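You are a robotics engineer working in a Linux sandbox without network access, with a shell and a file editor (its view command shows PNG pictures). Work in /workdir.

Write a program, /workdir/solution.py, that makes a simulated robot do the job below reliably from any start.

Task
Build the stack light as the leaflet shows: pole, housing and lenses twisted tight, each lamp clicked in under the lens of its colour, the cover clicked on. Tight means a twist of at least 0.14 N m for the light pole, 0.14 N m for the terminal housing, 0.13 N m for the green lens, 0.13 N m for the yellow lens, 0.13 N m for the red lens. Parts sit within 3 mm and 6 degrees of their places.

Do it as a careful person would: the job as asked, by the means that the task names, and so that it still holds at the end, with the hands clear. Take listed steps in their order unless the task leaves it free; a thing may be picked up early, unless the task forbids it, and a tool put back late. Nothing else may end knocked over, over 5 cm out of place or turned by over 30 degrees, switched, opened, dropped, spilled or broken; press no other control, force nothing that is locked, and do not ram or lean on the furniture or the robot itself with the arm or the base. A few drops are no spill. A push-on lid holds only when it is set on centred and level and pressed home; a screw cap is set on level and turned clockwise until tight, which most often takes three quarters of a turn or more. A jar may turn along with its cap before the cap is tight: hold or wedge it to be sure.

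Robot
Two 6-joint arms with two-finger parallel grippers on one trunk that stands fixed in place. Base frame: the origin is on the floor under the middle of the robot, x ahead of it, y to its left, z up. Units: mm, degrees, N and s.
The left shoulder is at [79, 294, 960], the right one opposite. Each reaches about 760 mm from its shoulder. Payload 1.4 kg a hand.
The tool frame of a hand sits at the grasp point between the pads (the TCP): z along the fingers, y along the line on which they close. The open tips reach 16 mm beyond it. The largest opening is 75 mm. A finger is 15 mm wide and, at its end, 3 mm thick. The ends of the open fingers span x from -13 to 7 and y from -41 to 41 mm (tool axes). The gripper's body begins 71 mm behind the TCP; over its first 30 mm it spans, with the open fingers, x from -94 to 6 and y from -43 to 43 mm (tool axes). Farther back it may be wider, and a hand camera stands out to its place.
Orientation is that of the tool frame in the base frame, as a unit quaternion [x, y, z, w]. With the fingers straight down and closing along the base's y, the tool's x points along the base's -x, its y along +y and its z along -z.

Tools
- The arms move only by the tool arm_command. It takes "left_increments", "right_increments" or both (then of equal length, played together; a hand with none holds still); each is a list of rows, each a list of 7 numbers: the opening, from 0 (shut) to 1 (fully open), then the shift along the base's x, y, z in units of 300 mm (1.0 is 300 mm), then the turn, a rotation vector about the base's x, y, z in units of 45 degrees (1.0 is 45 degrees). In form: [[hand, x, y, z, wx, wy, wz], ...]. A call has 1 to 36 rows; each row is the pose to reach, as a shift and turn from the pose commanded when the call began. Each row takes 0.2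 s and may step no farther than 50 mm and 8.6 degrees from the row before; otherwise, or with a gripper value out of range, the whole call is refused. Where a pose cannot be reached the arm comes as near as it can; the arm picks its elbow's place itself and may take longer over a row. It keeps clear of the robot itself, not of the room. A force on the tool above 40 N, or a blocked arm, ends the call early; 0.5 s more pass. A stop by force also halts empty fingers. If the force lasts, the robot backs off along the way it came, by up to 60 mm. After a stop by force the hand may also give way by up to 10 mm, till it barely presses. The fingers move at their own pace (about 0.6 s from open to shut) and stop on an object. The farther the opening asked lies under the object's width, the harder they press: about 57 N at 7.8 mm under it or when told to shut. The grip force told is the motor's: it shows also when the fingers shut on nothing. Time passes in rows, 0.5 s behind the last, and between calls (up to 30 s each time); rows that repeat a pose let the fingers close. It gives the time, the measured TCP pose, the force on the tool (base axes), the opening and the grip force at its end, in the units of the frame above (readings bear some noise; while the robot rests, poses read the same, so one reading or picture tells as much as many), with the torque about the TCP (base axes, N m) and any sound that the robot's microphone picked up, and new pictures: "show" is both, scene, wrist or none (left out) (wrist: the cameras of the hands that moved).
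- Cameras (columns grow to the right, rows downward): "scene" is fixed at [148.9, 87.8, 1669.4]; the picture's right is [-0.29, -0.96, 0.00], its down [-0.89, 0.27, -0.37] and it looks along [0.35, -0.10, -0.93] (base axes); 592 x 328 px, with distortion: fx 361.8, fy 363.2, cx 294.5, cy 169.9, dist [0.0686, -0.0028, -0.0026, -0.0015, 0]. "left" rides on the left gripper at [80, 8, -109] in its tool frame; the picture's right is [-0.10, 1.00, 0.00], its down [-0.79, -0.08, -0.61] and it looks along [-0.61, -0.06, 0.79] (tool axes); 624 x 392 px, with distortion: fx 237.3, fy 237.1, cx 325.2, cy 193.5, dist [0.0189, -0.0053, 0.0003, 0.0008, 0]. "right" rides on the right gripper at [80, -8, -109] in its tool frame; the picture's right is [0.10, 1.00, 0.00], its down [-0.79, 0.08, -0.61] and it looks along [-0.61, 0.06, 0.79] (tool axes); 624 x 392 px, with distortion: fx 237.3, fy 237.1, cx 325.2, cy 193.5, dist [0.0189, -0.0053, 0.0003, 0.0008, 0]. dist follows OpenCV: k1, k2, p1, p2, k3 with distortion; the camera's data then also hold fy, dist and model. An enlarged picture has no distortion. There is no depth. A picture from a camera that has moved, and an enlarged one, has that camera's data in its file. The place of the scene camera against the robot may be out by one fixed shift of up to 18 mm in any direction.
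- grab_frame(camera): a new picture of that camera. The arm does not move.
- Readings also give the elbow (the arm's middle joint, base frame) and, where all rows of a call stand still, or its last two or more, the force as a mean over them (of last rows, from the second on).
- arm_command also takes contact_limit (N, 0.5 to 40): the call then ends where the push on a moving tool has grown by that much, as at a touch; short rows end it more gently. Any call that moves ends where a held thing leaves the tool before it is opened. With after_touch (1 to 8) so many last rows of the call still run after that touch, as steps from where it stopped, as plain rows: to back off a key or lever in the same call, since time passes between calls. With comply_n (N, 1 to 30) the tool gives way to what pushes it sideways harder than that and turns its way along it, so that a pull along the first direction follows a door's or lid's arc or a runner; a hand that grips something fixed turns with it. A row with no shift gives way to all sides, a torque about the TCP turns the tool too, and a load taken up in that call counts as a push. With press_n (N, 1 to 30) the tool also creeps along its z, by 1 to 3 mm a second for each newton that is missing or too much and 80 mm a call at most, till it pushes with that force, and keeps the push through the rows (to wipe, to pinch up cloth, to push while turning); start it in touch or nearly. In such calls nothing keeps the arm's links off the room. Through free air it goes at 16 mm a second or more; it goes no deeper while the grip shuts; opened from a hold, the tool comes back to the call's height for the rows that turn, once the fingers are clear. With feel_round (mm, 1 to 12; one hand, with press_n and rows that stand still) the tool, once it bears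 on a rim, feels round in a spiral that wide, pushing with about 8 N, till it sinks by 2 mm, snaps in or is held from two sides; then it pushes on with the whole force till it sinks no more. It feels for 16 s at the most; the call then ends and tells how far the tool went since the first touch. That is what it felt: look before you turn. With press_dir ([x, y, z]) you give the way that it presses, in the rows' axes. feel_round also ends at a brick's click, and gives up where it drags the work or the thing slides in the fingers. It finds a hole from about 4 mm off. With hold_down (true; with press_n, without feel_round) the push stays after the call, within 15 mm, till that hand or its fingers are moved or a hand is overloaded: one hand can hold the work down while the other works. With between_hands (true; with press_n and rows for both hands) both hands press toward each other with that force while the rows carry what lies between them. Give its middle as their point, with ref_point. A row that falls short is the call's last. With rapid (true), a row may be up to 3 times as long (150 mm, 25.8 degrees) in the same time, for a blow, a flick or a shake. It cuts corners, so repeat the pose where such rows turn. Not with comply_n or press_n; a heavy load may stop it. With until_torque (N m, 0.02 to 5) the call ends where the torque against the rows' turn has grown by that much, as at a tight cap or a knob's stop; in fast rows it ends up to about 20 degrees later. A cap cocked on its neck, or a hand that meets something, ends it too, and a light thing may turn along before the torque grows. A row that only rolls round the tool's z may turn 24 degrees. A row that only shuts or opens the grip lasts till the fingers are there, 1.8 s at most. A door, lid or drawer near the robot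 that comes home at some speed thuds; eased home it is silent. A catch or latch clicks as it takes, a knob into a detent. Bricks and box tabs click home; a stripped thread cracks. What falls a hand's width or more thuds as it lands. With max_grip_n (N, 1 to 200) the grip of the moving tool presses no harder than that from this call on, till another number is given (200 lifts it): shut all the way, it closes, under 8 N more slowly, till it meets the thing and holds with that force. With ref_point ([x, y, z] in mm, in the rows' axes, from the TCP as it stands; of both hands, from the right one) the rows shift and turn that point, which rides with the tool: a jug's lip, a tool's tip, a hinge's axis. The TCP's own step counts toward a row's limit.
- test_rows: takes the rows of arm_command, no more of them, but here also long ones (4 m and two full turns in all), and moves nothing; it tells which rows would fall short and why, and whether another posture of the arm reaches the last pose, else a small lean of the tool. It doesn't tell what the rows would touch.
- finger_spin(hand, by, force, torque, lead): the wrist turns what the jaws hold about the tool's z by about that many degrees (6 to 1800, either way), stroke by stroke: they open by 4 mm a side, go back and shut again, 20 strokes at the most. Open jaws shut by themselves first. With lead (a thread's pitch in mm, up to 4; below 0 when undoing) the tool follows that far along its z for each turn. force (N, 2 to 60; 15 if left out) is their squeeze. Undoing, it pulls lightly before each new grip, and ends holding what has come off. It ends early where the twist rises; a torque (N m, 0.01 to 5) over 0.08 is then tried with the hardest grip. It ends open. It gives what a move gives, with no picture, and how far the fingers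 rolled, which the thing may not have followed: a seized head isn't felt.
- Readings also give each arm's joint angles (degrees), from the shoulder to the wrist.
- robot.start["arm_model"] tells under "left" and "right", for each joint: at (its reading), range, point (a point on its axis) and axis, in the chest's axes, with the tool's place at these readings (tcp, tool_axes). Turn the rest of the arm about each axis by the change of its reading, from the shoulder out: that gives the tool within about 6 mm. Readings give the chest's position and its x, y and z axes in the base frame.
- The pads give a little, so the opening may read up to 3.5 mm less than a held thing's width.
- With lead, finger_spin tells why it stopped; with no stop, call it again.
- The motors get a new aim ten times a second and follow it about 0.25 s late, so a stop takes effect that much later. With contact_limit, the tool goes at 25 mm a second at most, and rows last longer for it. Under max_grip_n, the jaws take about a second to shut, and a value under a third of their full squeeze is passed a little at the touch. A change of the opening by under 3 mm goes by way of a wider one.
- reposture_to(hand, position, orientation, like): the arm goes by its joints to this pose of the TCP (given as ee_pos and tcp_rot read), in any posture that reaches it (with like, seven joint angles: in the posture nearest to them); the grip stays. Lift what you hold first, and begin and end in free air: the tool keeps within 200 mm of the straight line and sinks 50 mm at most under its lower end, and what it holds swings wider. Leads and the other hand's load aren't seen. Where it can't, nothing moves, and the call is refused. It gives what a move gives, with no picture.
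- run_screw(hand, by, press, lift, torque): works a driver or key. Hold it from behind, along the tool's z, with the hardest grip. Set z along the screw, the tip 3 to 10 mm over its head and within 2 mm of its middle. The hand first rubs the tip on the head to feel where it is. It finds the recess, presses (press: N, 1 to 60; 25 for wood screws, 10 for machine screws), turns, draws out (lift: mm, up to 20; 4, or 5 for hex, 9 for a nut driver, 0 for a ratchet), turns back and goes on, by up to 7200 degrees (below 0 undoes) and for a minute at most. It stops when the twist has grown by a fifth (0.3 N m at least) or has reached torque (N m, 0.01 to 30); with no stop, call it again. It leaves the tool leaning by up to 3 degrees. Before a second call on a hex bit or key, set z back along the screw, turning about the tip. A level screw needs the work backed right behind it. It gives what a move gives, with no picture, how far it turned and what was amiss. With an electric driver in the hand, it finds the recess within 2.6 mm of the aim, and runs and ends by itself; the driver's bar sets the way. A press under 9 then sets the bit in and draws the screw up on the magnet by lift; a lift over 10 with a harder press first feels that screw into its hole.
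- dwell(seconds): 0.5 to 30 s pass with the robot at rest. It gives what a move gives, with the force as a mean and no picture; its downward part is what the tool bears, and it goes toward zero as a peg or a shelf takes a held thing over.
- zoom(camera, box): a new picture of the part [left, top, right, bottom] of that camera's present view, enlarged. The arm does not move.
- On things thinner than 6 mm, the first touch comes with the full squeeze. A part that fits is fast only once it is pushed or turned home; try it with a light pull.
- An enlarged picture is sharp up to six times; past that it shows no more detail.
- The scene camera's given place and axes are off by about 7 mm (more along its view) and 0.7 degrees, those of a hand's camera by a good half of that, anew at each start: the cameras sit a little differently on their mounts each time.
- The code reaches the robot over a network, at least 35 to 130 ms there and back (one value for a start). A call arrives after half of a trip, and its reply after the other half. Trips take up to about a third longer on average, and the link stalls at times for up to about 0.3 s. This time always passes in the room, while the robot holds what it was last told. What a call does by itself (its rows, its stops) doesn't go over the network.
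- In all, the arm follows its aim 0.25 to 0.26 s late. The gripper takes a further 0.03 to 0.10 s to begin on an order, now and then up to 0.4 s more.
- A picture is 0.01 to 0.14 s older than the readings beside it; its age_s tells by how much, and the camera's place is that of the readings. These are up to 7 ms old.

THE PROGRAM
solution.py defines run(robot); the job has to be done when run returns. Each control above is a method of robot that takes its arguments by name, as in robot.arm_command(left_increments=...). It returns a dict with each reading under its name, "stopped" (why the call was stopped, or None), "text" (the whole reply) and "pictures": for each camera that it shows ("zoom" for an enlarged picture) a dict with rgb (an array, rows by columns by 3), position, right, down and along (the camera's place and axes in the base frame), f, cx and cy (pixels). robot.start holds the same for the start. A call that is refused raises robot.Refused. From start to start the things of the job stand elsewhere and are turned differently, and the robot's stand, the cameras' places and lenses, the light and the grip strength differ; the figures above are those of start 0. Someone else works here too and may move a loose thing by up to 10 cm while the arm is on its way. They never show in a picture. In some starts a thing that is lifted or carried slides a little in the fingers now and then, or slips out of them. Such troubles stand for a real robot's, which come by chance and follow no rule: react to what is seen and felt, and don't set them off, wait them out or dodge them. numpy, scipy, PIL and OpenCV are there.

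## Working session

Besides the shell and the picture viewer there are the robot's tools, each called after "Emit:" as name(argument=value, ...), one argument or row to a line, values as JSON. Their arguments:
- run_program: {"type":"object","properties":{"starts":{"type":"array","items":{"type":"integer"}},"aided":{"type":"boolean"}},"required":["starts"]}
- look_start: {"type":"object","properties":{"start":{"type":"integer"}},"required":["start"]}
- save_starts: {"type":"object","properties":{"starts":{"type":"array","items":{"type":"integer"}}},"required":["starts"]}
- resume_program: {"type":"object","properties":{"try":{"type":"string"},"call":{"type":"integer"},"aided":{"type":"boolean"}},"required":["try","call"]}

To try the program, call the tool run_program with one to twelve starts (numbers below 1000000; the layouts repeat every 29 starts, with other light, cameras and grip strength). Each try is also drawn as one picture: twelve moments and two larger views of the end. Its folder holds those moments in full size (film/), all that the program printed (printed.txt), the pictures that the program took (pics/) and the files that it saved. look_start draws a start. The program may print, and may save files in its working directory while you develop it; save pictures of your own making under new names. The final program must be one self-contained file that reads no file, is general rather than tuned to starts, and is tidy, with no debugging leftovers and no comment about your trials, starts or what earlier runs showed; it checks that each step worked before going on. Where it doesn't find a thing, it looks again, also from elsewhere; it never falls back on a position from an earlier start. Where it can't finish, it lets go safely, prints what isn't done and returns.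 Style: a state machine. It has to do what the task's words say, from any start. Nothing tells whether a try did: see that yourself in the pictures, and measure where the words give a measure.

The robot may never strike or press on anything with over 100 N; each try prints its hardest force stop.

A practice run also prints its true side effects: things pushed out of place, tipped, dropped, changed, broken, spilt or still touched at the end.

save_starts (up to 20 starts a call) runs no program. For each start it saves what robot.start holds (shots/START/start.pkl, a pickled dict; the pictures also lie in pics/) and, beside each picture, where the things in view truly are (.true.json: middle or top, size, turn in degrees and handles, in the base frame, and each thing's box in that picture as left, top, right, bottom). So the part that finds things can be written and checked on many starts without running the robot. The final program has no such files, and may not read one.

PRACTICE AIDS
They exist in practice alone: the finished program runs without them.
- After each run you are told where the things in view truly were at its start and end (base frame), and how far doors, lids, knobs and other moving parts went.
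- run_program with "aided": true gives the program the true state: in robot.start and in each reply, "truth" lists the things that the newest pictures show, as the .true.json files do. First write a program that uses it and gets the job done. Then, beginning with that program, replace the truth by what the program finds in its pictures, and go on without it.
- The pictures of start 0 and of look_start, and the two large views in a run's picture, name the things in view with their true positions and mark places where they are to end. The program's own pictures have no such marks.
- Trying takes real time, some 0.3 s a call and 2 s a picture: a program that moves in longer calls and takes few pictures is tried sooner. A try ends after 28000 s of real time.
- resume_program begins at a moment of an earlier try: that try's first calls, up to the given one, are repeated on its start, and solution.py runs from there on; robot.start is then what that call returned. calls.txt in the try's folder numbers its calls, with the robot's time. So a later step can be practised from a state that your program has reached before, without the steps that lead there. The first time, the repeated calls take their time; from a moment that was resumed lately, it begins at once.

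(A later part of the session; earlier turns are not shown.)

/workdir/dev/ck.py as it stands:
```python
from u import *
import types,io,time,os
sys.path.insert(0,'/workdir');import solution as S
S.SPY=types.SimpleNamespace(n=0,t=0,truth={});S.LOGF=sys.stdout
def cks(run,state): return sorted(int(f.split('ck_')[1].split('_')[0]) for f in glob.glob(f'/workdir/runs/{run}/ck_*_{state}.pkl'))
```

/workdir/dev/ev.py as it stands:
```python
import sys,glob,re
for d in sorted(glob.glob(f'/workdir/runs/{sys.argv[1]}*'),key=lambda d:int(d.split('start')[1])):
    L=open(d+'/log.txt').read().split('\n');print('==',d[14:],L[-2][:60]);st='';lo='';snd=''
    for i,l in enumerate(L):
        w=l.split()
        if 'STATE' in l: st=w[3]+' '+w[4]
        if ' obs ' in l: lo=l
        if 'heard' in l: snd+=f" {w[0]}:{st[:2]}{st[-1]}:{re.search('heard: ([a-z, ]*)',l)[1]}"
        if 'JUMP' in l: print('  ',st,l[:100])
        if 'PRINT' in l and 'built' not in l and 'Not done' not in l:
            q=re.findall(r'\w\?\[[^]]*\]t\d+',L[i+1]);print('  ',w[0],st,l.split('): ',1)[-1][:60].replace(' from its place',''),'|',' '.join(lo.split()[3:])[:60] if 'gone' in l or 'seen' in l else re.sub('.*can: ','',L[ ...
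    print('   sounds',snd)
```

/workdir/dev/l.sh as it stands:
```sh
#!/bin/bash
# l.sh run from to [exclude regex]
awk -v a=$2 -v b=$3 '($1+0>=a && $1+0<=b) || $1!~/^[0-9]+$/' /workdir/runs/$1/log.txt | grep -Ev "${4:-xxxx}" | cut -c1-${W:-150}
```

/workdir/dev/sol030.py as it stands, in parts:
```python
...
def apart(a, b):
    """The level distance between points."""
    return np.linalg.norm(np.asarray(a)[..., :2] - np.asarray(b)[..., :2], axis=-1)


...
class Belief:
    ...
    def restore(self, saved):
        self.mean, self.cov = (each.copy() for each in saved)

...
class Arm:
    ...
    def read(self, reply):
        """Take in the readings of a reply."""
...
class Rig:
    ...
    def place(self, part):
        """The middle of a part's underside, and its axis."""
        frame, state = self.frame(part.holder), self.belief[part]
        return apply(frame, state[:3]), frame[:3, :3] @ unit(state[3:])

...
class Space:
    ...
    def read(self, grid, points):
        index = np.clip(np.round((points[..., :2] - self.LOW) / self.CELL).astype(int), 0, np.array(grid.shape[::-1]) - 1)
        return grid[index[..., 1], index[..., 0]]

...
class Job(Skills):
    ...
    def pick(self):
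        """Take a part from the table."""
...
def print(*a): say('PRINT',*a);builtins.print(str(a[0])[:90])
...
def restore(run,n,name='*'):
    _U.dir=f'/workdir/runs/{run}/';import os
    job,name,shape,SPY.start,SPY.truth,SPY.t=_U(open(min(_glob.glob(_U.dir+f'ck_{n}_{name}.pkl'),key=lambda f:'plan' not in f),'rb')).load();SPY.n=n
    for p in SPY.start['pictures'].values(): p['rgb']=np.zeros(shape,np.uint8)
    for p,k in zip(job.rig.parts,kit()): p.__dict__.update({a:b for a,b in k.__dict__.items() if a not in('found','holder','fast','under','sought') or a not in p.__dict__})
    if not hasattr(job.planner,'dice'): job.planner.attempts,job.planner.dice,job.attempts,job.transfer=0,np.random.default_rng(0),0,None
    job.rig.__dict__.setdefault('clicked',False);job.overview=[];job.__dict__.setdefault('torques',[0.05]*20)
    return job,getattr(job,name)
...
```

Emit:
run_program(
  starts=[219,222,224,225,226,227,228,229,230,231,232,248],
)

```text
start 219: the program ran to its end; ended at 1574 s after 778 calls; force stops 0; side effects: none; picture: runs/030_start219/film.png
truly, at the start (base frame, mm): light foot middle [420.0, 27.0, 754.0], turned 124.0 degrees; light pole middle [221.0, 76.0, 769.0], turned 171.0 degrees; terminal housing middle [502.0, 96.0, 760.0], turned 63.0 degrees; green lamp insert middle [405.0, -119.0, 757.0], turned 158.0 degrees; green lens middle [751.0, -116.0, 766.0], turned 32.0 degrees; yellow lamp insert middle [592.0, -123.0, 757.0], turned 76.0 degrees; yellow lens middle [315.0, -82.0, 766.0], turned -13.0 degrees; red lamp insert middle [636.0, -110.0, 757.0], turned 33.0 degrees; red lens middle [550.0, -7.0, 766.0], turned -77.0 degrees; top cover middle [314.0, 151.0, 747.0], turned -86.0 degrees; lamp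 holder middle [488.0, -184.0, 747.0], turned -45.0 degrees; guard post middle [222.0, 249.0, 755.0], turned -45.0 degrees; guard post middle [169.0, 292.0, 755.0], turned -45.0 degrees; guard post middle [117.0, 336.0, 755.0], turned -45.0 degrees; stack light leaflet middle [695.0, 212.0, 873.0], turned -52.0 degrees
truly, at the end (base frame, mm): light foot middle [357.0, 240.0, 754.0], turned 45.0 degrees; light pole middle [357.0, 240.0, 790.0], turned 73.0 degrees; terminal housing middle [357.0, 240.0, 830.0], turned -17.0 degrees; green lens middle [357.0, 240.0, 871.0], turned -114.0 degrees; yellow lens middle [357.0, 240.0, 917.0], turned -109.0 degrees; red lens middle [357.0, 240.0, 963.0], turned -171.0 degrees; top cover middle [357.0, 240.0, 991.0], turned -32.0 degrees; guard post middle [222.0, 249.0, 755.0], turned -45.0 degrees; guard post middle [169.0, 292.0, 755.0], turned -45.0 degrees; guard post middle [117.0, 336.0, 755.0], turned -45.0 degrees; lamp holder middle [488.0, -184.0, 747.0], turned -45.0 degrees
The stack light is built.

start 222: the program ran to its end; ended at 1394 s after 704 calls; force stops 0; side effects: none; picture: runs/030_start222/film.png
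truly, at the start (base frame, mm): light foot middle [593.0, 49.0, 754.0], turned -55.0 degrees; light pole middle [484.0, 65.0, 769.0], turned -46.0 degrees; terminal housing middle [398.0, -93.0, 760.0], turned -30.0 degrees; green lamp insert middle [380.0, -23.0, 757.0], turned -19.0 degrees; green lens middle [556.0, -144.0, 766.0], turned 147.0 degrees; yellow lamp insert middle [558.0, -37.0, 757.0], turned 81.0 degrees; yellow lens middle [380.0, 181.0, 766.0], turned 151.0 degrees; red lamp insert middle [505.0, -114.0, 757.0], turned -157.0 degrees; red lens middle [439.0, 109.0, 766.0], turned -147.0 degrees; top cover middle [467.0, 0.0, 747.0], turned 130.0 degrees; guard post middle [222.0, 249.0, 755.0], turned -45.0 degrees; lamp holder middle [488.0, -184.0, 747.0], turned -45.0 degrees; guard post middle [169.0, 292.0, 755.0], turned -45.0 degrees; guard post middle [117.0, 336.0, 755.0], turned -45.0 degrees; stack light leaflet middle [646.0, 287.0, 873.0], turned -43.0 degrees
truly, at the end (base frame, mm): light foot middle [304.0, 116.0, 754.0], turned 167.0 degrees; light pole middle [304.0, 116.0, 790.0], turned -179.0 degrees; terminal housing middle [304.0, 116.0, 830.0], turned -104.0 degrees; green lens middle [304.0, 116.0, 871.0], turned 11.0 degrees; yellow lens middle [304.0, 116.0, 917.0], turned 17.0 degrees; red lens middle [304.0, 116.0, 963.0], turned 100.0 degrees; top cover middle [304.0, 116.0, 991.0], turned 130.0 degrees; guard post middle [222.0, 249.0, 755.0], turned -45.0 degrees; guard post middle [169.0, 292.0, 755.0], turned -45.0 degrees; guard post middle [117.0, 336.0, 755.0], turned -45.0 degrees; lamp holder middle [488.0, -184.0, 747.0], turned -45.0 degrees; stack light leaflet middle [646.0, 287.0, 873.0],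 turned -43.0 degrees
pick (terminal housing): the terminal housing is gone from its place
The stack light is built.

start 224: the program ran to its end; ended at 1848 s after 909 calls; force stops 1, the hardest at 40 N; side effects: none; picture: runs/030_start224/film.png
truly, at the start (base frame, mm): light foot middle [699.0, -31.0, 754.0], turned -120.0 degrees; light pole middle [529.0, 92.0, 769.0], turned 35.0 degrees; terminal housing middle [412.0, 233.0, 760.0], turned 129.0 degrees; green lamp insert middle [469.0, 90.0, 757.0], turned -161.0 degrees; green lens middle [314.0, 35.0, 766.0], turned 175.0 degrees; yellow lamp insert middle [517.0, 144.0, 757.0], turned -112.0 degrees; yellow lens middle [362.0, 153.0, 766.0], turned 164.0 degrees; red lamp insert middle [217.0, 118.0, 757.0], turned -175.0 degrees; red lens middle [601.0, 31.0, 766.0], turned 174.0 degrees; top cover middle [413.0, -12.0, 747.0], turned -177.0 degrees; guard post middle [222.0, 319.0, 755.0], turned -45.0 degrees; guard post middle [169.0, 363.0, 755.0], turned -45.0 degrees; lamp holder middle [488.0, -113.0, 747.0], turned -45.0 degrees; stack light leaflet middle [604.0, 373.0, 873.0], turned -53.0 degrees; guard post middle [117.0, 407.0, 755.0], turned -45.0 degrees
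truly, at the end (base frame, mm): light foot middle [354.0, 270.0, 754.0], turned 163.0 degrees; terminal housing middle [354.0, 270.0, 830.0], turned -19.0 degrees; green lens middle [354.0, 270.0, 871.0], turned 51.0 degrees; yellow lens middle [354.0, 270.0, 917.0], turned 46.0 degrees; red lens middle [354.0, 270.0, 963.0], turned 81.0 degrees; top cover middle [354.0, 270.0, 991.0], turned -141.0 degrees; guard post middle [222.0, 319.0, 755.0], turned -45.0 degrees; guard post middle [169.0, 363.0, 755.0], turned -45.0 degrees; stack light leaflet middle [604.0, 373.0, 873.0], turned -53.0 degrees; guard post middle [117.0, 407.0, 755.0], turned -45.0 degrees; lamp holder middle [488.0, -113.0, 747.0], turned -45.0 degrees
pick (light foot): stopped in row 9 (right hand): the force on the tool passed its limit a
set_down (light foot): stopped in row 23 (right hand): the arm was blocked; the commanded 
set_down (light foot): stopped in row 17 (right hand): the arm was blocked; the commanded 
set_down (light foot): stopped in row 18 (right hand): the arm was blocked; the commanded 
set_down (light foot): stopped in row 16 (right hand): the arm was blocked; the commanded 
set_down (light foot): stopped in row 18 (right hand): the arm was blocked; the commanded 
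The stack light is built.

start 225: the program ran to its end; ended at 1468 s after 723 calls; force stops 0; side effects: none; picture: runs/030_start225/film.png
truly, at the start (base frame, mm): light foot middle [297.0, 71.0, 754.0], turned -47.0 degrees; light pole middle [396.0, 265.0, 769.0], turned 151.0 degrees; terminal housing middle [393.0, 166.0, 760.0], turned -118.0 degrees; green lamp insert middle [687.0, 20.0, 757.0], turned 98.0 degrees; green lens middle [655.0, -80.0, 766.0], turned -59.0 degrees; yellow lamp insert middle [307.0, -59.0, 757.0], turned -38.0 degrees; yellow lens middle [434.0, 92.0, 766.0], turned -73.0 degrees; red lamp insert middle [544.0, -37.0, 757.0], turned 42.0 degrees; red lens middle [529.0, 73.0, 766.0], turned -133.0 degrees; top cover middle [307.0, 338.0, 747.0], turned -46.0 degrees; lamp holder middle [453.0, -78.0, 747.0], turned -45.0 degrees; guard post middle [186.0, 355.0, 755.0], turned -45.0 degrees; stack light leaflet middle [579.0, 349.0, 873.0], turned -60.0 degrees; guard post middle [134.0, 398.0, 755.0], turned -45.0 degrees; guard post middle [82.0, 442.0, 755.0], turned -45.0 degrees
truly, at the end (base frame, mm): light foot middle [292.0, 70.0, 754.0], turned -145.0 degrees; light pole middle [292.0, 70.0, 790.0], turned 3.0 degrees; terminal housing middle [292.0, 70.0, 830.0], turned 128.0 degrees; green lens middle [292.0, 70.0, 871.0], turned 174.0 degrees; yellow lens middle [292.0, 70.0, 917.0], turned 133.0 degrees; red lens middle [292.0, 70.0, 963.0], turned 94.0 degrees; top cover middle [292.0, 70.0, 991.0], turned -134.0 degrees; guard post middle [186.0, 355.0, 755.0], turned -45.0 degrees; stack light leaflet middle [579.0, 349.0, 873.0], turned -60.0 degrees; guard post middle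 [134.0, 398.0, 755.0], turned -45.0 degrees; guard post middle [82.0, 442.0, 755.0], turned -45.0 degrees; lamp holder middle [453.0, -78.0, 747.0], turned -45.0 degrees
The stack light is built.

start 226: the program ran to its end; ended at 1576 s after 743 calls; force stops 0; side effects: none; picture: runs/030_start226/film.png
truly, at the start (base frame, mm): light foot middle [579.0, -66.0, 754.0], turned -129.0 degrees; light pole middle [340.0, 111.0, 769.0], turned 157.0 degrees; terminal housing middle [444.0, -23.0, 760.0], turned 69.0 degrees; green lamp insert middle [549.0, 14.0, 757.0], turned 177.0 degrees; green lens middle [711.0, -190.0, 766.0], turned -137.0 degrees; yellow lamp insert middle [318.0, -18.0, 757.0], turned -34.0 degrees; yellow lens middle [420.0, 232.0, 766.0], turned -54.0 degrees; red lamp insert middle [482.0, 180.0, 757.0], turned -29.0 degrees; red lens middle [375.0, -132.0, 766.0], turned -30.0 degrees; top cover middle [268.0, 178.0, 747.0], turned -116.0 degrees; guard post middle [222.0, 249.0, 755.0], turned -45.0 degrees; lamp holder middle [488.0, -184.0, 747.0], turned -45.0 degrees; guard post middle [169.0, 292.0, 755.0], turned -45.0 degrees
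truly, at the end (base frame, mm): light foot middle [398.0, 361.0, 754.0], turned 143.0 degrees; light pole middle [398.0, 361.0, 790.0], turned 95.0 degrees; terminal housing middle [398.0, 361.0, 830.0], turned 19.0 degrees; green lens middle [398.0, 361.0, 871.0], turned 139.0 degrees; yellow lens middle [398.0, 361.0, 917.0], turned -172.0 degrees; red lens middle [398.0, 361.0, 963.0], turned -80.0 degrees; top cover middle [398.0, 361.0, 991.0], turned -40.0 degrees; guard post middle [222.0, 249.0, 755.0], turned -45.0 degrees; guard post middle [169.0, 292.0, 755.0], turned -45.0 degrees; guard post middle [117.0, 336.0, 755.0], turned -45.0 degrees; lamp holder middle [488.0, -184.0, 747.0], turned -45.0 degrees
pick (terminal housing): the terminal housing is gone from its place
The stack light is built.

start 227: the program ran to its end; ended at 1562 s after 759 calls; force stops 0; side effects: none; picture: runs/030_start227/film.png
truly, at the start (base frame, mm): light foot middle [491.0, 85.0, 754.0], turned 48.0 degrees; light pole middle [291.0, 114.0, 769.0], turned 12.0 degrees; terminal housing middle [355.0, 41.0, 760.0], turned -158.0 degrees; green lamp insert middle [496.0, -50.0, 757.0], turned -122.0 degrees; green lens middle [573.0, -30.0, 766.0], turned -57.0 degrees; yellow lamp insert middle [435.0, -130.0, 757.0], turned 172.0 degrees; yellow lens middle [317.0, 370.0, 766.0], turned 31.0 degrees; red lamp insert middle [347.0, -65.0, 757.0], turned -157.0 degrees; red lens middle [627.0, 57.0, 766.0], turned 26.0 degrees; top cover middle [401.0, 135.0, 747.0], turned -146.0 degrees; stack light leaflet middle [671.0, 252.0, 873.0], turned -50.0 degrees; guard post middle [134.0, 398.0, 755.0], turned -45.0 degrees; lamp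 holder middle [453.0, -78.0, 747.0], turned -45.0 degrees; guard post middle [82.0, 442.0, 755.0], turned -45.0 degrees
truly, at the end (base frame, mm): light pole middle [346.0, 219.0, 790.0], turned -68.0 degrees; terminal housing middle [346.0, 219.0, 830.0], turned 134.0 degrees; green lens middle [346.0, 219.0, 871.0], turned 156.0 degrees; yellow lens middle [346.0, 219.0, 917.0], turned -164.0 degrees; red lens middle [346.0, 219.0, 963.0], turned -84.0 degrees; top cover middle [346.0, 219.0, 991.0], turned -126.0 degrees; guard post middle [134.0, 398.0, 755.0], turned -45.0 degrees; guard post middle [82.0, 442.0, 755.0], turned -45.0 degrees; stack light leaflet middle [671.0, 252.0, 873.0], turned -50.0 degrees
pick (top cover): the top cover is gone from its place
The stack light is built.

start 228: the program ran to its end; ended at 1505 s after 752 calls; force stops 0; side effects: none; picture: runs/030_start228/film.png
truly, at the start (base frame, mm): light foot middle [474.0, 60.0, 754.0], turned -63.0 degrees; light pole middle [492.0, 179.0, 769.0], turned -75.0 degrees; terminal housing middle [397.0, 137.0, 760.0], turned -122.0 degrees; green lamp insert middle [338.0, 102.0, 757.0], turned 65.0 degrees; green lens middle [555.0, 124.0, 766.0], turned 135.0 degrees; yellow lamp insert middle [609.0, -25.0, 757.0], turned -116.0 degrees; yellow lens middle [388.0, -61.0, 766.0], turned -34.0 degrees; red lamp insert middle [398.0, -186.0, 757.0], turned 63.0 degrees; red lens middle [524.0, -84.0, 766.0], turned -178.0 degrees; top cover middle [318.0, 179.0, 747.0], turned 42.0 degrees; guard post middle [222.0, 249.0, 755.0], turned -45.0 degrees; guard post middle [169.0, 292.0, 755.0], turned -45.0 degrees; guard post middle [117.0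, 336.0, 755.0], turned -45.0 degrees; stack light leaflet middle [693.0, 187.0, 873.0], turned -46.0 degrees; lamp holder middle [488.0, -184.0, 747.0], turned -45.0 degrees
truly, at the end (base frame, mm): light foot middle [393.0, 366.0, 754.0], turned -128.0 degrees; light pole middle [393.0, 366.0, 790.0], turned 146.0 degrees; terminal housing middle [393.0, 366.0, 830.0], turned -173.0 degrees; green lens middle [393.0, 366.0, 871.0], turned 26.0 degrees; yellow lens middle [393.0, 366.0, 917.0], turned -113.0 degrees; red lens middle [393.0, 366.0, 963.0], turned 119.0 degrees; top cover middle [393.0, 366.0, 991.0], turned 90.0 degrees; guard post middle [222.0, 249.0, 755.0], turned -45.0 degrees; guard post middle [169.0, 292.0, 755.0], turned -45.0 degrees; guard post middle [117.0, 336.0, 755.0], turned -45.0 degrees; lamp holder middle [488.0, -184.0, 747.0], turned -45.0 degrees
set_down (light foot): no free way was found
The stack light is built.

start 229: the program ran to its end; ended at 1522 s after 735 calls; force stops 0; side effects: none; picture: runs/030_start229/film.png
truly, at the start (base frame, mm): light foot middle [489.0, 70.0, 754.0], turned -46.0 degrees; light pole middle [521.0, -63.0, 769.0], turned -147.0 degrees; terminal housing middle [350.0, -30.0, 760.0], turned -13.0 degrees; green lamp insert middle [380.0, 69.0, 757.0], turned -176.0 degrees; green lens middle [567.0, 10.0, 766.0], turned -173.0 degrees; yellow lamp insert middle [693.0, -72.0, 757.0], turned 80.0 degrees; yellow lens middle [398.0, 146.0, 766.0], turned 79.0 degrees; red lamp insert middle [409.0, 26.0, 757.0], turned -176.0 degrees; red lens middle [670.0, 55.0, 766.0], turned -133.0 degrees; top cover middle [352.0, 248.0, 747.0], turned -117.0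 degrees; guard post middle [222.0, 319.0, 755.0], turned -45.0 degrees; guard post middle [169.0, 363.0, 755.0], turned -45.0 degrees; stack light leaflet middle [637.0, 339.0, 873.0], turned -50.0 degrees; guard post middle [117.0, 407.0, 755.0], turned -45.0 degrees; lamp holder middle [488.0, -113.0, 747.0], turned -45.0 degrees
truly, at the end (base frame, mm): light foot middle [296.0, 120.0, 754.0], turned -163.0 degrees; light pole middle [296.0, 120.0, 790.0], turned 141.0 degrees; terminal housing middle [296.0, 120.0, 830.0], turned -98.0 degrees; green lens middle [296.0, 120.0, 871.0], turned 14.0 degrees; yellow lens middle [296.0, 120.0, 917.0], turned -85.0 degrees; red lens middle [296.0, 120.0, 963.0], turned 132.0 degrees; top cover middle [296.0, 120.0, 991.0], turned -144.0 degrees; guard post middle [222.0, 319.0, 755.0], turned -45.0 degrees; guard post middle [169.0, 363.0, 755.0], turned -45.0 degrees; guard post middle [117.0, 407.0, 755.0], turned -45.0 degrees; stack light leaflet middle [637.0, 339.0, 873.0], turned -50.0 degrees; lamp holder middle [488.0, -113.0, 747.0], turned -45.0 degrees
The stack light is built.

start 230: the program ran to its end; ended at 1631 s after 793 calls; force stops 0; side effects: none; picture: runs/030_start230/film.png
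truly, at the start (base frame, mm): light foot middle [634.0, -64.0, 754.0], turned -31.0 degrees; light pole middle [410.0, 87.0, 769.0], turned -14.0 degrees; terminal housing middle [442.0, -14.0, 760.0], turned -44.0 degrees; green lamp insert middle [310.0, 73.0, 757.0], turned 168.0 degrees; green lens middle [548.0, -138.0, 766.0], turned 22.0 degrees; yellow lamp insert middle [470.0, -234.0, 757.0], turned -176.0 degrees; yellow lens middle [346.0, 144.0, 766.0], turned 120.0 degrees; red lamp insert middle [503.0, 116.0, 757.0], turned 94.0 degrees; red lens middle [438.0, 173.0, 766.0], turned -14.0 degrees; top cover middle [246.0, 104.0, 747.0], turned -121.0 degrees; lamp holder middle [417.0, -113.0, 747.0], turned -45.0 degrees; guard post middle [151.0, 319.0, 755.0], turned -45.0 degrees; guard post middle [99.0, 363.0, 755.0], turned -45.0 degrees; stack light leaflet middle [662.0, 214.0, 873.0], turned -39.0 degrees
truly, at the end (base frame, mm): light foot middle [341.0, 374.0, 754.0], turned -98.0 degrees; light pole middle [341.0, 374.0, 790.0], turned -82.0 degrees; terminal housing middle [341.0, 374.0, 830.0], turned -82.0 degrees; green lens middle [341.0, 374.0, 871.0], turned -86.0 degrees; yellow lens middle [341.0, 374.0, 917.0], turned 23.0 degrees; red lens middle [341.0, 374.0, 963.0], turned -83.0 degrees; top cover middle [341.0, 374.0, 991.0], turned -55.0 degrees; guard post middle [151.0, 319.0, 755.0], turned -45.0 degrees; guard post middle [99.0, 363.0, 755.0], turned -45.0 degrees; lamp holder middle [417.0, -113.0, 747.0], turned -45.0 degrees; stack light leaflet middle [662.0, 214.0, 873.0], turned -39.0 degrees
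set_down (light foot): no free way was found
The stack light is built.

start 231: the program ran to its end; ended at 1519 s after 748 calls; force stops 0; side effects: none; picture: runs/030_start231/film.png
truly, at the start (base frame, mm): light foot middle [350.0, 61.0, 754.0], turned -126.0 degrees; light pole middle [378.0, 176.0, 769.0], turned 122.0 degrees; terminal housing middle [338.0, -94.0, 760.0], turned 24.0 degrees; green lamp insert middle [463.0, -24.0, 757.0], turned -84.0 degrees; green lens middle [566.0, -129.0, 766.0], turned 126.0 degrees; yellow lamp insert middle [417.0, -152.0, 757.0], turned -133.0 degrees; yellow lens middle [403.0, -235.0, 766.0], turned -98.0 degrees; red lamp insert middle [730.0, -109.0, 757.0], turned 82.0 degrees; red lens middle [677.0, 23.0, 766.0], turned -102.0 degrees; top cover middle [552.0, 134.0, 747.0], turned -2.0 degrees; guard post middle [257.0, 213.0, 755.0], turned -45.0 degrees; guard post middle [205.0, 257.0, 755.0], turned -45.0 degrees; lamp holder middle [523.0, -219.0, 747.0], turned -45.0 degrees; guard post middle [152.0, 301.0, 755.0], turned -45.0 degrees; stack light leaflet middle [681.0, 252.0, 873.0], turned -43.0 degrees
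truly, at the end (base frame, mm): light foot middle [316.0, 88.0, 754.0], turned 137.0 degrees; light pole middle [316.0, 88.0, 790.0], turned 7.0 degrees; terminal housing middle [316.0, 88.0, 830.0], turned -48.0 degrees; green lens middle [316.0, 88.0, 871.0], turned 3.0 degrees; yellow lens middle [316.0, 88.0, 917.0], turned 137.0 degrees; red lens middle [316.0, 88.0, 963.0], turned 164.0 degrees; top cover middle [316.0, 88.0, 991.0], turned -22.0 degrees; guard post middle [205.0, 257.0, 755.0], turned -45.0 degrees; guard post middle [257.0, 213.0, 755.0], turned -45.0 degrees; guard post middle [152.0, 301.0, 755.0], turned -45.0 degrees; lamp holder middle [523.0, -219.0, 747.0], turned -45.0 degrees; bench guard leaflet middle [215.0, 696.0, 873.0], turned -45.0 degrees; stack light leaflet middle [681.0, 252.0, 873.0], turned -43.0 degrees
The stack light is built.

start 232: the program ran to its end; ended at 1422 s after 689 calls; force stops 0; side effects: none; picture: runs/030_start232/film.png
truly, at the start (base frame, mm): light foot middle [333.0, 150.0, 754.0], turned -127.0 degrees; light pole middle [416.0, 37.0, 769.0], turned 146.0 degrees; terminal housing middle [272.0, 39.0, 760.0], turned 48.0 degrees; green lamp insert middle [599.0, 5.0, 757.0], turned -161.0 degrees; green lens middle [633.0, -168.0, 766.0], turned -116.0 degrees; yellow lamp insert middle [511.0, 44.0, 757.0], turned 166.0 degrees; yellow lens middle [357.0, -22.0, 766.0], turned 17.0 degrees; red lamp insert middle [610.0, 109.0, 757.0], turned -72.0 degrees; red lens middle [522.0, -34.0, 766.0], turned -120.0 degrees; top cover middle [371.0, 268.0, 747.0], turned 165.0 degrees; lamp holder middle [488.0, -113.0, 747.0], turned -45.0 degrees; guard post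 middle [222.0, 319.0, 755.0], turned -45.0 degrees; guard post middle [169.0, 363.0, 755.0], turned -45.0 degrees; guard post middle [117.0, 407.0, 755.0], turned -45.0 degrees
truly, at the end (base frame, mm): light foot middle [330.0, 156.0, 754.0], turned 106.0 degrees; terminal housing middle [330.0, 156.0, 830.0], turned -42.0 degrees; green lens middle [330.0, 156.0, 871.0], turned 97.0 degrees; yellow lens middle [330.0, 156.0, 917.0], turned -133.0 degrees; red lens middle [330.0, 156.0, 963.0], turned 133.0 degrees; top cover middle [330.0, 156.0, 991.0], turned 143.0 degrees; guard post middle [222.0, 319.0, 755.0], turned -45.0 degrees; guard post middle [169.0, 363.0, 755.0], turned -45.0 degrees; guard post middle [117.0, 407.0, 755.0], turned -45.0 degrees; lamp holder middle [488.0, -113.0, 747.0], turned -45.0 degrees
The stack light is built.

start 248: the program ran to its end; ended at 1415 s after 727 calls; force stops 0; side effects: none; picture: runs/030_start248/film.png
truly, at the start (base frame, mm): light foot middle [420.0, 27.0, 754.0], turned 124.0 degrees; light pole middle [221.0, 76.0, 769.0], turned 171.0 degrees; terminal housing middle [502.0, 96.0, 760.0], turned 63.0 degrees; green lamp insert middle [405.0, -119.0, 757.0], turned 158.0 degrees; green lens middle [751.0, -116.0, 766.0], turned 32.0 degrees; yellow lamp insert middle [592.0, -123.0, 757.0], turned 76.0 degrees; yellow lens middle [315.0, -81.0, 766.0], turned -13.0 degrees; red lamp insert middle [636.0, -110.0, 757.0], turned 33.0 degrees; red lens middle [550.0, -7.0, 766.0], turned -77.0 degrees; top cover middle [314.0, 152.0, 747.0], turned -86.0 degrees; guard post middle [222.0, 249.0, 755.0], turned -45.0 degrees; lamp holder middle [488.0, -184.0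, 747.0], turned -45.0 degrees; guard post middle [169.0, 292.0, 755.0], turned -45.0 degrees; guard post middle [117.0, 336.0, 755.0], turned -45.0 degrees; stack light leaflet middle [695.0, 212.0, 873.0], turned -52.0 degrees
truly, at the end (base frame, mm): light foot middle [360.0, 248.0, 754.0], turned 48.0 degrees; terminal housing middle [360.0, 248.0, 830.0], turned -13.0 degrees; green lens middle [360.0, 248.0, 871.0], turned -113.0 degrees; yellow lens middle [360.0, 248.0, 917.0], turned -106.0 degrees; red lens middle [360.0, 248.0, 963.0], turned -169.0 degrees; top cover middle [360.0, 248.0, 991.0], turned -54.0 degrees; guard post middle [222.0, 249.0, 755.0], turned -45.0 degrees; guard post middle [169.0, 292.0, 755.0], turned -45.0 degrees; guard post middle [117.0, 336.0, 755.0], turned -45.0 degrees; lamp holder middle [488.0, -184.0, 747.0], turned -45.0 degrees
The stack light is built.
```

```bash
cd /workdir/dev; python3 ev.py 030 | grep -v "sounds.*snap.*snap.*snap.*snap" | grep -v "^==.*xxxx" | cut -c1-150; W=150 ./l.sh 030_start224 38 100 "obs|claim|REPLY|recover|plan"; cat t25.py
```

```text
== 030_start219 778 1574s real 2075.89 cpu 97.94
== 030_start222 704 1394s real 1924.62 cpu 122.51
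   207 pick H the terminal housing is gone | left x2.3 H0.04 g1.00 G1.00
== 030_start224 909 1848s real 2301.51 cpu 122.28
   pick F 46 105s JUMP light foot 0.64 0.91 [ 1.95  1.42 -0.   -0.    0.   -0.  ]
   pick F 57 131s JUMP light foot 0.27 0.96 [ 4.21  0.35  0.    0.   -0.    0.  ]
   60 pick F stopped in row 9 (right hand): the force on the tool passed  | 
   pick F 68 146s JUMP light foot 0.08 0.95 [-5.17 -0.55 -0.   -0.    0.   -0.  ]
   78 set_down F stopped in row 23 (right hand): the arm was blocked; the com | 
   82 set_down F stopped in row 17 (right hand): the arm was blocked; the com | 
   87 set_down F stopped in row 18 (right hand): the arm was blocked; the com | 
   96 set_down F stopped in row 16 (right hand): the arm was blocked; the com | 
   101 set_down F stopped in row 18 (right hand): the arm was blocked; the com | 
   pick F 135 303s JUMP terminal housing 0.56 0.92 [-0.14 -1.41  0.    0.   -0.    0.  ]
== 030_start225 723 1468s real 1933.47 cpu 99.59
   twist H 341 720s JUMP terminal housing 0.71 0.84 [ 0.05  0.02  0.   -0.    0.02  0.  ]
== 030_start226 743 1576s real 2111.96 cpu 106.13
   201 pick H the terminal housing is gone | left x2.3 H0.00 g1.00 R0.93
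== 030_start227 759 1562s real 2056.3 cpu 109.68
   694 pick C the top cover is gone | left x2.9 F0.83 C0.00
== 030_start228 752 1506s real 2021.79 cpu 100.46
   48 set_down F no free way was found | 
== 030_start229 735 1522s real 2063.39 cpu 107.65
== 030_start230 793 1631s real 2178.06 cpu 102.25
   52 set_down F no free way was found | 
== 030_start231 748 1519s real 2057.17 cpu 102.04
== 030_start232 689 1422s real 1999.69 cpu 95.93
== 030_start248 727 1415s real 1930.86 cpu 97.81
38 65s STATE fetch F  
38 65s STATE pick F F right t48>48 [330. 285. 740.   0.   0.   1.] 
43 102s pickmiss [-7.2  -6.22 58.16]
46 105s JUMP light foot 0.64 0.91 [ 1.95  1.42 -0.   -0.    0.   -0.  ]
46 105s pickmiss [ 0.14 -2.93 25.07]
50 114s settle r [-0.04 -1.56  1.31 -0.51  0.05  0.1 ] [ 1.56  0.1  10.22] 2.0 [14.87  6.54  1.5 ] 0.0
52 120s settle r [ 0.07  0.84 -1.77  0.49 -0.07  0.02] [2.12 2.06 1.38] 2.0 [14.93  6.54  1.49] 0.0
54 126s settle r [ 0.15  0.64 -0.4  -1.52  0.01  0.06] [ 3.48  3.43 -0.63] 2.0 [14.93  6.54  1.51] 0.0
56 131s settle r [ 0.09  2.01 -3.36  0.42 -0.05  0.06] [ 4.52  3.27 -0.8 ] 2.0 [14.97  6.55  1.5 ] 0.0
57 131s JUMP light foot 0.27 0.96 [ 4.21  0.35  0.    0.   -0.    0.  ]
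57 131s pickmiss [0.73 2.97 0.28]
60 136s PRINT pick (light foot): stopped in row 9 (right hand): the force on the tool passed its limit at 40 N (the readings are from after the stop);
62 140s STATE fetch F  
62 140s STATE pick F F right t54>54 [330. 285. 740.   0.   0.   1.] 
66 143s pickmiss [ 6.45  5.11 78.14]
68 146s JUMP light foot 0.08 0.95 [-5.17 -0.55 -0.   -0.    0.   -0.  ]
68 146s pickmiss [ 4.04  1.24 27.76]
70 153s settle r [ 0.05 -1.13  1.54 -1.03 -0.02  0.01] [-0.72  0.42  5.07] 2.0 [14.26  6.27  1.58] 0
71 157s settle r [-0.21  0.06 -1.    0.01 -0.09 -0.07] [ 5.02 -0.2   6.33] 2.0 [14.37  6.31  1.58] 0
72 162s settle r [-0.1  -0.3   1.38 -1.78  0.02 -0.03] [ 0.37 -1.27 -0.95] 2.0 [14.28  6.24  1.58] 0
73 162s pickmiss [ 1.03 -1.7  -0.08]
74 164s clasp 33.1 34.0
75 170s STATE set_down F  
78 177s PRINT set_down (light foot): stopped in row 23 (right hand): the arm was blocked; the commanded pose is now the measured one
79 181s STATE put_back F  
79 181s STATE set_down F  
82 188s PRINT set_down (light foot): stopped in row 17 (right hand): the arm was blocked; the commanded pose is now the measured one
84 195s STATE put_back F  
84 195s STATE set_down F  
87 202s PRINT set_down (light foot): stopped in row 18 (right hand): the arm was blocked; the commanded pose is now the measured one
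88 206s STATE put_back F  
88 206s STATE set_down F  
91 208s inhand [17.66  0.   21.81 -0.81  0.   -0.58]
96 218s PRINT set_down (light foot): stopped in row 16 (right hand): the arm was blocked; the commanded pose is now the measured one
98 226s STATE put_back F  
98 226s STATE set_down F  
from u import *
def show(run,a,b,name='light foot',h='left'):
    L=load(run);print(run)
    for n in range(a,b+1):
        c,k,r=L[n];t=[(t['centre'],t['tilt']) for t in r.get('truth',[]) if t['name']==name]
        if h+'_ee_pos' in r: print(n,c[:5],len(k.get(h+'_increments',[])),r['time'],r[h+'_ee_pos'],r[h+'_opening'],r[h+'_grip_force'],r[h+'_contact_force'],np.delete(r[h+'_joint angles'],2)[1:4],t if r['pictures'] else '',(r.get('stopped') or '')[11:50])
        else: print(n,c,t)
if __name__=='__main__': show(sys.argv[1],int(sys.argv[2]),int(sys.argv[3]),*sys.argv[4:])
```

```bash
cd /workdir/dev && python3 t25.py 030_start224 44 112 x right | grep -v "zoom\|grab\|dwell" | cut -c1-160; cat > t36.py <<'P'
from ck import *
import re
for d in sorted(glob.glob('/workdir/runs/02[6-9]_*')+glob.glob('/workdir/runs/03*'),key=lambda d:int(d.split('start')[1])%29):
    run=d.split('/')[-1];out=[]
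    for n in cks(run,'pick'):
        job,st=S.restore(run,n,'pick');t=job.transfer
        if t.part is job.foot and t.pick.tilt>33: out.append(f'{t.pick.arm.hand[0]} r{S.apart(t.pick.place[0],t.pick.arm.chain.base):.0f} t{t.pick.tilt} el{t.pick.postures[0][2]:.0f}>{t.pick.postures[-1][2]:.0f} | r{S.apart(t.place[0],t.pick.arm.chain.base):.0f} {t.drop.postures[0].round()}')
    if out: print(run[9:],int(run[9:])%29,*out,open(d+'/log.txt').read().count('blocked')//2)
P
python3 t36.py | cut -c1-200
```

```text
030_start224
44 arm_c 8 104.2 [698.7, -26.0, 814.3] 64.0 0.0 [4.2, 1.2, -1.2] [76.8 33.3 16.3]  
47 arm_c 7 107.7 [698.0, -25.5, 785.8] 64.0 0.1 [4.6, 1.6, -1.4] [79.9 33.2 13.7]  
49 arm_c 20 113.3 [698.1, -23.4, 796.3] 64.0 0.1 [-0.7, -1.3, 0.0] [78.3 34.5 13.4]  
51 arm_c 20 119.0 [697.4, -21.6, 785.9] 64.0 0.0 [-2.5, -0.9, -0.6] [80.7 31.6 14.6]  
53 arm_c 20 124.7 [697.6, -20.9, 782.7] 64.0 0.0 [6.7, 2.0, 0.2] [80.7 32.7 13.2]  
55 arm_c 20 130.3 [700.5, -21.4, 784.9] 64.0 0.1 [5.1, 2.7, 1.6] [81.9 29.6 14.9]  
58 arm_c 20 134.3 [705.6, -18.3, 792.5] 64.0 0.1 [0.5, 0.4, 1.7] [82.1 28.7 13.9]  row 9 (right hand): the force on the to
59 repos 0 135.1 [703.9, -19.0, 786.1] 64.0 0.1 [5.6, 2.8, -0.8] [83.2 27.3 15. ]  
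60 repos 0 135.8 [702.6, -19.8, 782.6] 64.0 0.0 [-1.6, -0.1, 0.2] [83.  28.3 14.6]  
61 arm_c 11 138.6 [705.7, -18.2, 869.0] 64.0 0.1 [3.4, 1.7, 0.9] [66.1 50.   0. ]  
63 arm_c 6 141.8 [699.3, -23.8, 862.9] 64.0 0.0 [-1.1, 0.8, -0.1] [66.7 46.8  6.8]  
67 arm_c 10 146.0 [693.6, -28.2, 813.3] 64.0 0.0 [0.7, -0.3, 0.0] [69.2 52.7 -0.8]  
69 arm_c 7 148.5 [689.6, -29.7, 791.3] 64.0 0.0 [-1.9, -1.0, 0.1] [70.2 56.3 -5.8]  
70 arm_c 19 152.9 [687.9, -27.2, 790.8] 64.0 0.1 [-1.5, -1.7, -0.1] [70.1 56.9 -6.5]  
71 arm_c 19 157.3 [693.9, -30.1, 791.3] 64.0 0.0 [0.5, 0.8, -0.5] [71.2 54.4 -5.1]  
72 arm_c 20 161.8 [689.4, -29.4, 784.9] 64.0 0.2 [-3.5, -1.4, 0.8] [70.9 56.8 -7.2]  
74 arm_c 4 163.9 [688.8, -28.5, 785.1] 33.1 50.7 [-2.1, -0.9, 0.0] [70.9 56.7 -7.1]  
75 arm_c 25 169.5 [588.5, -71.0, 946.8] 33.1 50.0 [3.0, 1.5, -4.2] [46.1 53.2 42.3]  
76 arm_c 23 175.3 [311.8, 278.5, 847.0] 33.1 50.0 [-0.8, 0.0, -5.4] [51.9 75.9 -3.3]  row 23 (right hand): the arm was blocke
77 repos 0 176.1 [309.8, 274.4, 839.6] 33.1 49.2 [0.2, -0.4, -5.6] [52.2 76.1 -2.3]  
78 repos 0 176.9 [304.8, 265.5, 828.4] 33.1 49.7 [-0.3, 0.6, -4.9] [52.4 76.3  0.5]  
79 arm_c 19 181.3 [274.2, 195.4, 944.8] 33.1 49.6 [0.0, 0.6, -5.6] [36.5 69.5 36.7]  
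80 arm_c 17 185.9 [490.8, -6.3, 843.6] 33.1 49.9 [0.1, 1.4, -5.2] [ 32.  113.3 -20.7]  row 17 (right hand): the arm was blocke
81 repos 0 186.7 [486.0, -9.6, 835.7] 33.1 49.8 [-0.3, 0.4, -5.3] [ 32.3 113.5 -19.4]  
82 repos 0 187.5 [478.8, -14.6, 827.0] 33.1 50.0 [1.0, -0.5, -5.8] [ 32.5 113.6 -17. ]  
83 arm_c 18 191.7 [413.6, -57.4, 922.5] 33.1 50.4 [0.4, 0.3, -6.4] [ 13.1 108.2  22.1]  
84 arm_c 14 195.1 [346.5, -375.7, 1071.0] 33.1 49.6 [0.0, -0.7, -6.1] [-15.  101.   58.3]  
85 arm_c 18 199.9 [488.4, -5.7, 841.5] 33.1 49.8 [-0.4, 0.1, -5.0] [ 32.1 113.5 -20.4]  row 18 (right hand): the arm was blocke
86 repos 0 200.7 [484.5, -8.3, 835.7] 33.1 50.4 [0.3, -0.6, -5.2] [ 32.3 113.6 -19.4]  
87 repos 0 201.5 [475.6, -13.7, 824.8] 33.1 50.8 [-1.1, 0.1, -4.7] [ 32.5 114.  -17. ]  
88 arm_c 17 205.5 [413.3, -55.0, 918.2] 33.1 49.6 [0.9, 1.5, -6.1] [ 13.8 108.2  21.6]  
89 arm_c 11 208.4 [499.4, 22.1, 860.5] 33.1 49.7 [-0.1, -0.8, -6.6] [ 33.7 108.9 -21.1]  
92 arm_c 11 211.9 [497.8, 19.8, 799.5] 33.1 50.4 [-0.3, -0.9, -6.3] [ 42.6 111.4 -32.7]  
94 arm_c 16 216.8 [492.3, 15.9, 784.1] 33.1 50.2 [0.5, 0.6, -1.3] [ 43.9 111.2 -31.3]  row 16 (right hand): the arm was blocke
95 repos 0 217.5 [492.1, 15.8, 783.9] 33.1 49.6 [0.5, 0.7, -2.6] [ 44.  111.3 -31.3]  
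96 repos 0 218.3 [491.5, 16.2, 783.5] 33.1 50.0 [0.6, -0.5, -0.3] [ 44.  111.3 -31.2]  
97 arm_c 19 222.7 [418.8, -41.5, 884.7] 33.1 50.3 [0.3, 0.9, -7.1] [ 19.3 109.3  15.4]  
98 arm_c 15 226.3 [345.5, -373.0, 1070.5] 33.1 50.3 [0.9, 0.8, -6.7] [-15.3 101.3  58.4]  
99 arm_c 18 231.4 [485.7, -7.5, 838.9] 33.1 49.7 [0.1, 0.2, -5.2] [ 32.  113.8 -20.1]  row 18 (right hand): the arm was blocke
100 repos 0 232.2 [482.8, -9.2, 834.5] 33.1 50.0 [-0.6, -0.6, -4.9] [ 32.2 113.9 -19.2]  
101 repos 0 233.0 [474.1, -14.8, 822.9] 33.1 50.0 [0.0, 0.4, -5.4] [ 32.5 114.  -16.6]  
102 arm_c 17 237.0 [411.7, -56.8, 915.9] 33.1 50.3 [0.3, -0.2, -6.4] [ 13.7 108.6  21.7]  
103 arm_c 11 239.8 [497.2, 14.6, 859.7] 33.1 50.0 [-0.4, -0.1, -5.9] [ 33.  110.  -21.2]  
106 arm_c 11 243.3 [501.8, 15.8, 799.9] 33.1 49.7 [0.6, 0.4, -6.7] [ 42.7 109.4 -29.3]  
108 arm_c 17 247.9 [500.8, 15.6, 796.4] 33.1 50.3 [-0.8, -0.3, -6.7] [ 43.1 109.5 -29.5]  
109 arm_c 11 250.7 [501.8, 16.9, 787.0] 33.1 50.2 [0.3, 0.0, -5.9] [ 44.9 109.2 -31.2]  
110 arm_c 3 251.9 [500.5, 16.7, 784.0] 33.1 50.0 [1.7, 1.2, -2.3] [ 45.2 109.2 -31. ]  
111 arm_c 4 253.5 [500.5, 16.7, 784.1] 63.1 0.1 [0.2, -0.7, -1.3] [ 45.2 109.2 -31. ]  
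112 arm_c 10 256.1 [501.4, 17.5, 852.1] 63.1 0.1 [1.6, 0.7, -0.7] [ 35.  107.4 -19.1]  
206 3 l r660 t48 el52>49 | r342 [ 33.  24. 155. -44.  77. -11.] 0
19 19 l r662 t48 el55>51 | r300 [ 19.  28. 133.  20.  42. -90.] 1
108 21 r r692 t48 el42>37 | r644 [67. 64. 67.  1. 91.  2.] 1
224 21 r r693 t48 el42>37 | r644 [67. 63. 69.  0. 91.  1.] r r701 t54 el49>46 | r644 [ 67.  62.  76. -12.  91.   1.] 5
110 23 l r637 t41 el54>49 | r335 [ -0.  21. 145. -16. 118.  38.] 0
23 23 l r637 t41 el54>49 | r335 [-21.  21. 145. -16.  62. -39.] 0
226 23 l r636 t41 el54>49 | r335 [-18.  20. 149. -24.  70. -25.] 0
27 27 l r684 t48 el42>38 | r295 [ -3.  17. 166. -44. 116.  26.] 0
27 27 l r684 t48 el42>38 | r295 [ -3.  18. 166. -44. 116.  25.] 1
201 27 r r621 t41 el54>48 | r340 [ 31.  33. 119.  25.  49. -85.] 0
230 27 l r684 t48 el42>38 | r295 [ -3.  17. 166. -44. 116.  26.] 0
```

```bash
cd /workdir; ls; ls src; wc -l src/*.py; cat b.sh; cat final.sh; ls runs | tail -15
```

```text
__pycache__
b.sh
dev
exp
exp_old
final.sh
pics
runs
shots
solution.py
src
src_old
start0
a_geom.py
b_vision.py
c_arm.py
d_fit.py
e_rig.py
f_space.py
g_plan.py
h_job.py
   163 src/a_geom.py
   317 src/b_vision.py
   292 src/c_arm.py
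    98 src/d_fit.py
   386 src/e_rig.py
    56 src/f_space.py
   326 src/g_plan.py
   446 src/h_job.py
  2084 total
#!/bin/bash
# usage: b.sh [exp/file.py | run call [state]] -> development build
cd /workdir; cat src/[a-y]_*.py dev/dbg.py > solution.py
if [ $# -ge 2 ]; then printf 'def main(robot):\n    job,st=restore("%s",%s,"%s");job.run(st)\n' $1 $2 "${3:-*}" >> solution.py; elif [ $# = 1 ]; then cat $1 >> solution.py; fi
python3 -m py_compile solution.py
#!/bin/bash
cd /workdir; python3 - <<'P'
import glob,re
s=''.join(open(f).read() for f in sorted(glob.glob('src/[a-y]_*.py')))
s=s.replace('def trace(*args): pass\n\n\n','')
s=re.sub(r'(?m)^ *trace\(.*\n','',s)
assert 'trace' not in s
open('solution.py','w').write(s)
P
python3 -m py_compile solution.py; wc -l solution.py
029_start221
029_start222
029_start223
030_start219
030_start222
030_start224
030_start225
030_start226
030_start227
030_start228
030_start229
030_start230
030_start231
030_start232
030_start248
```

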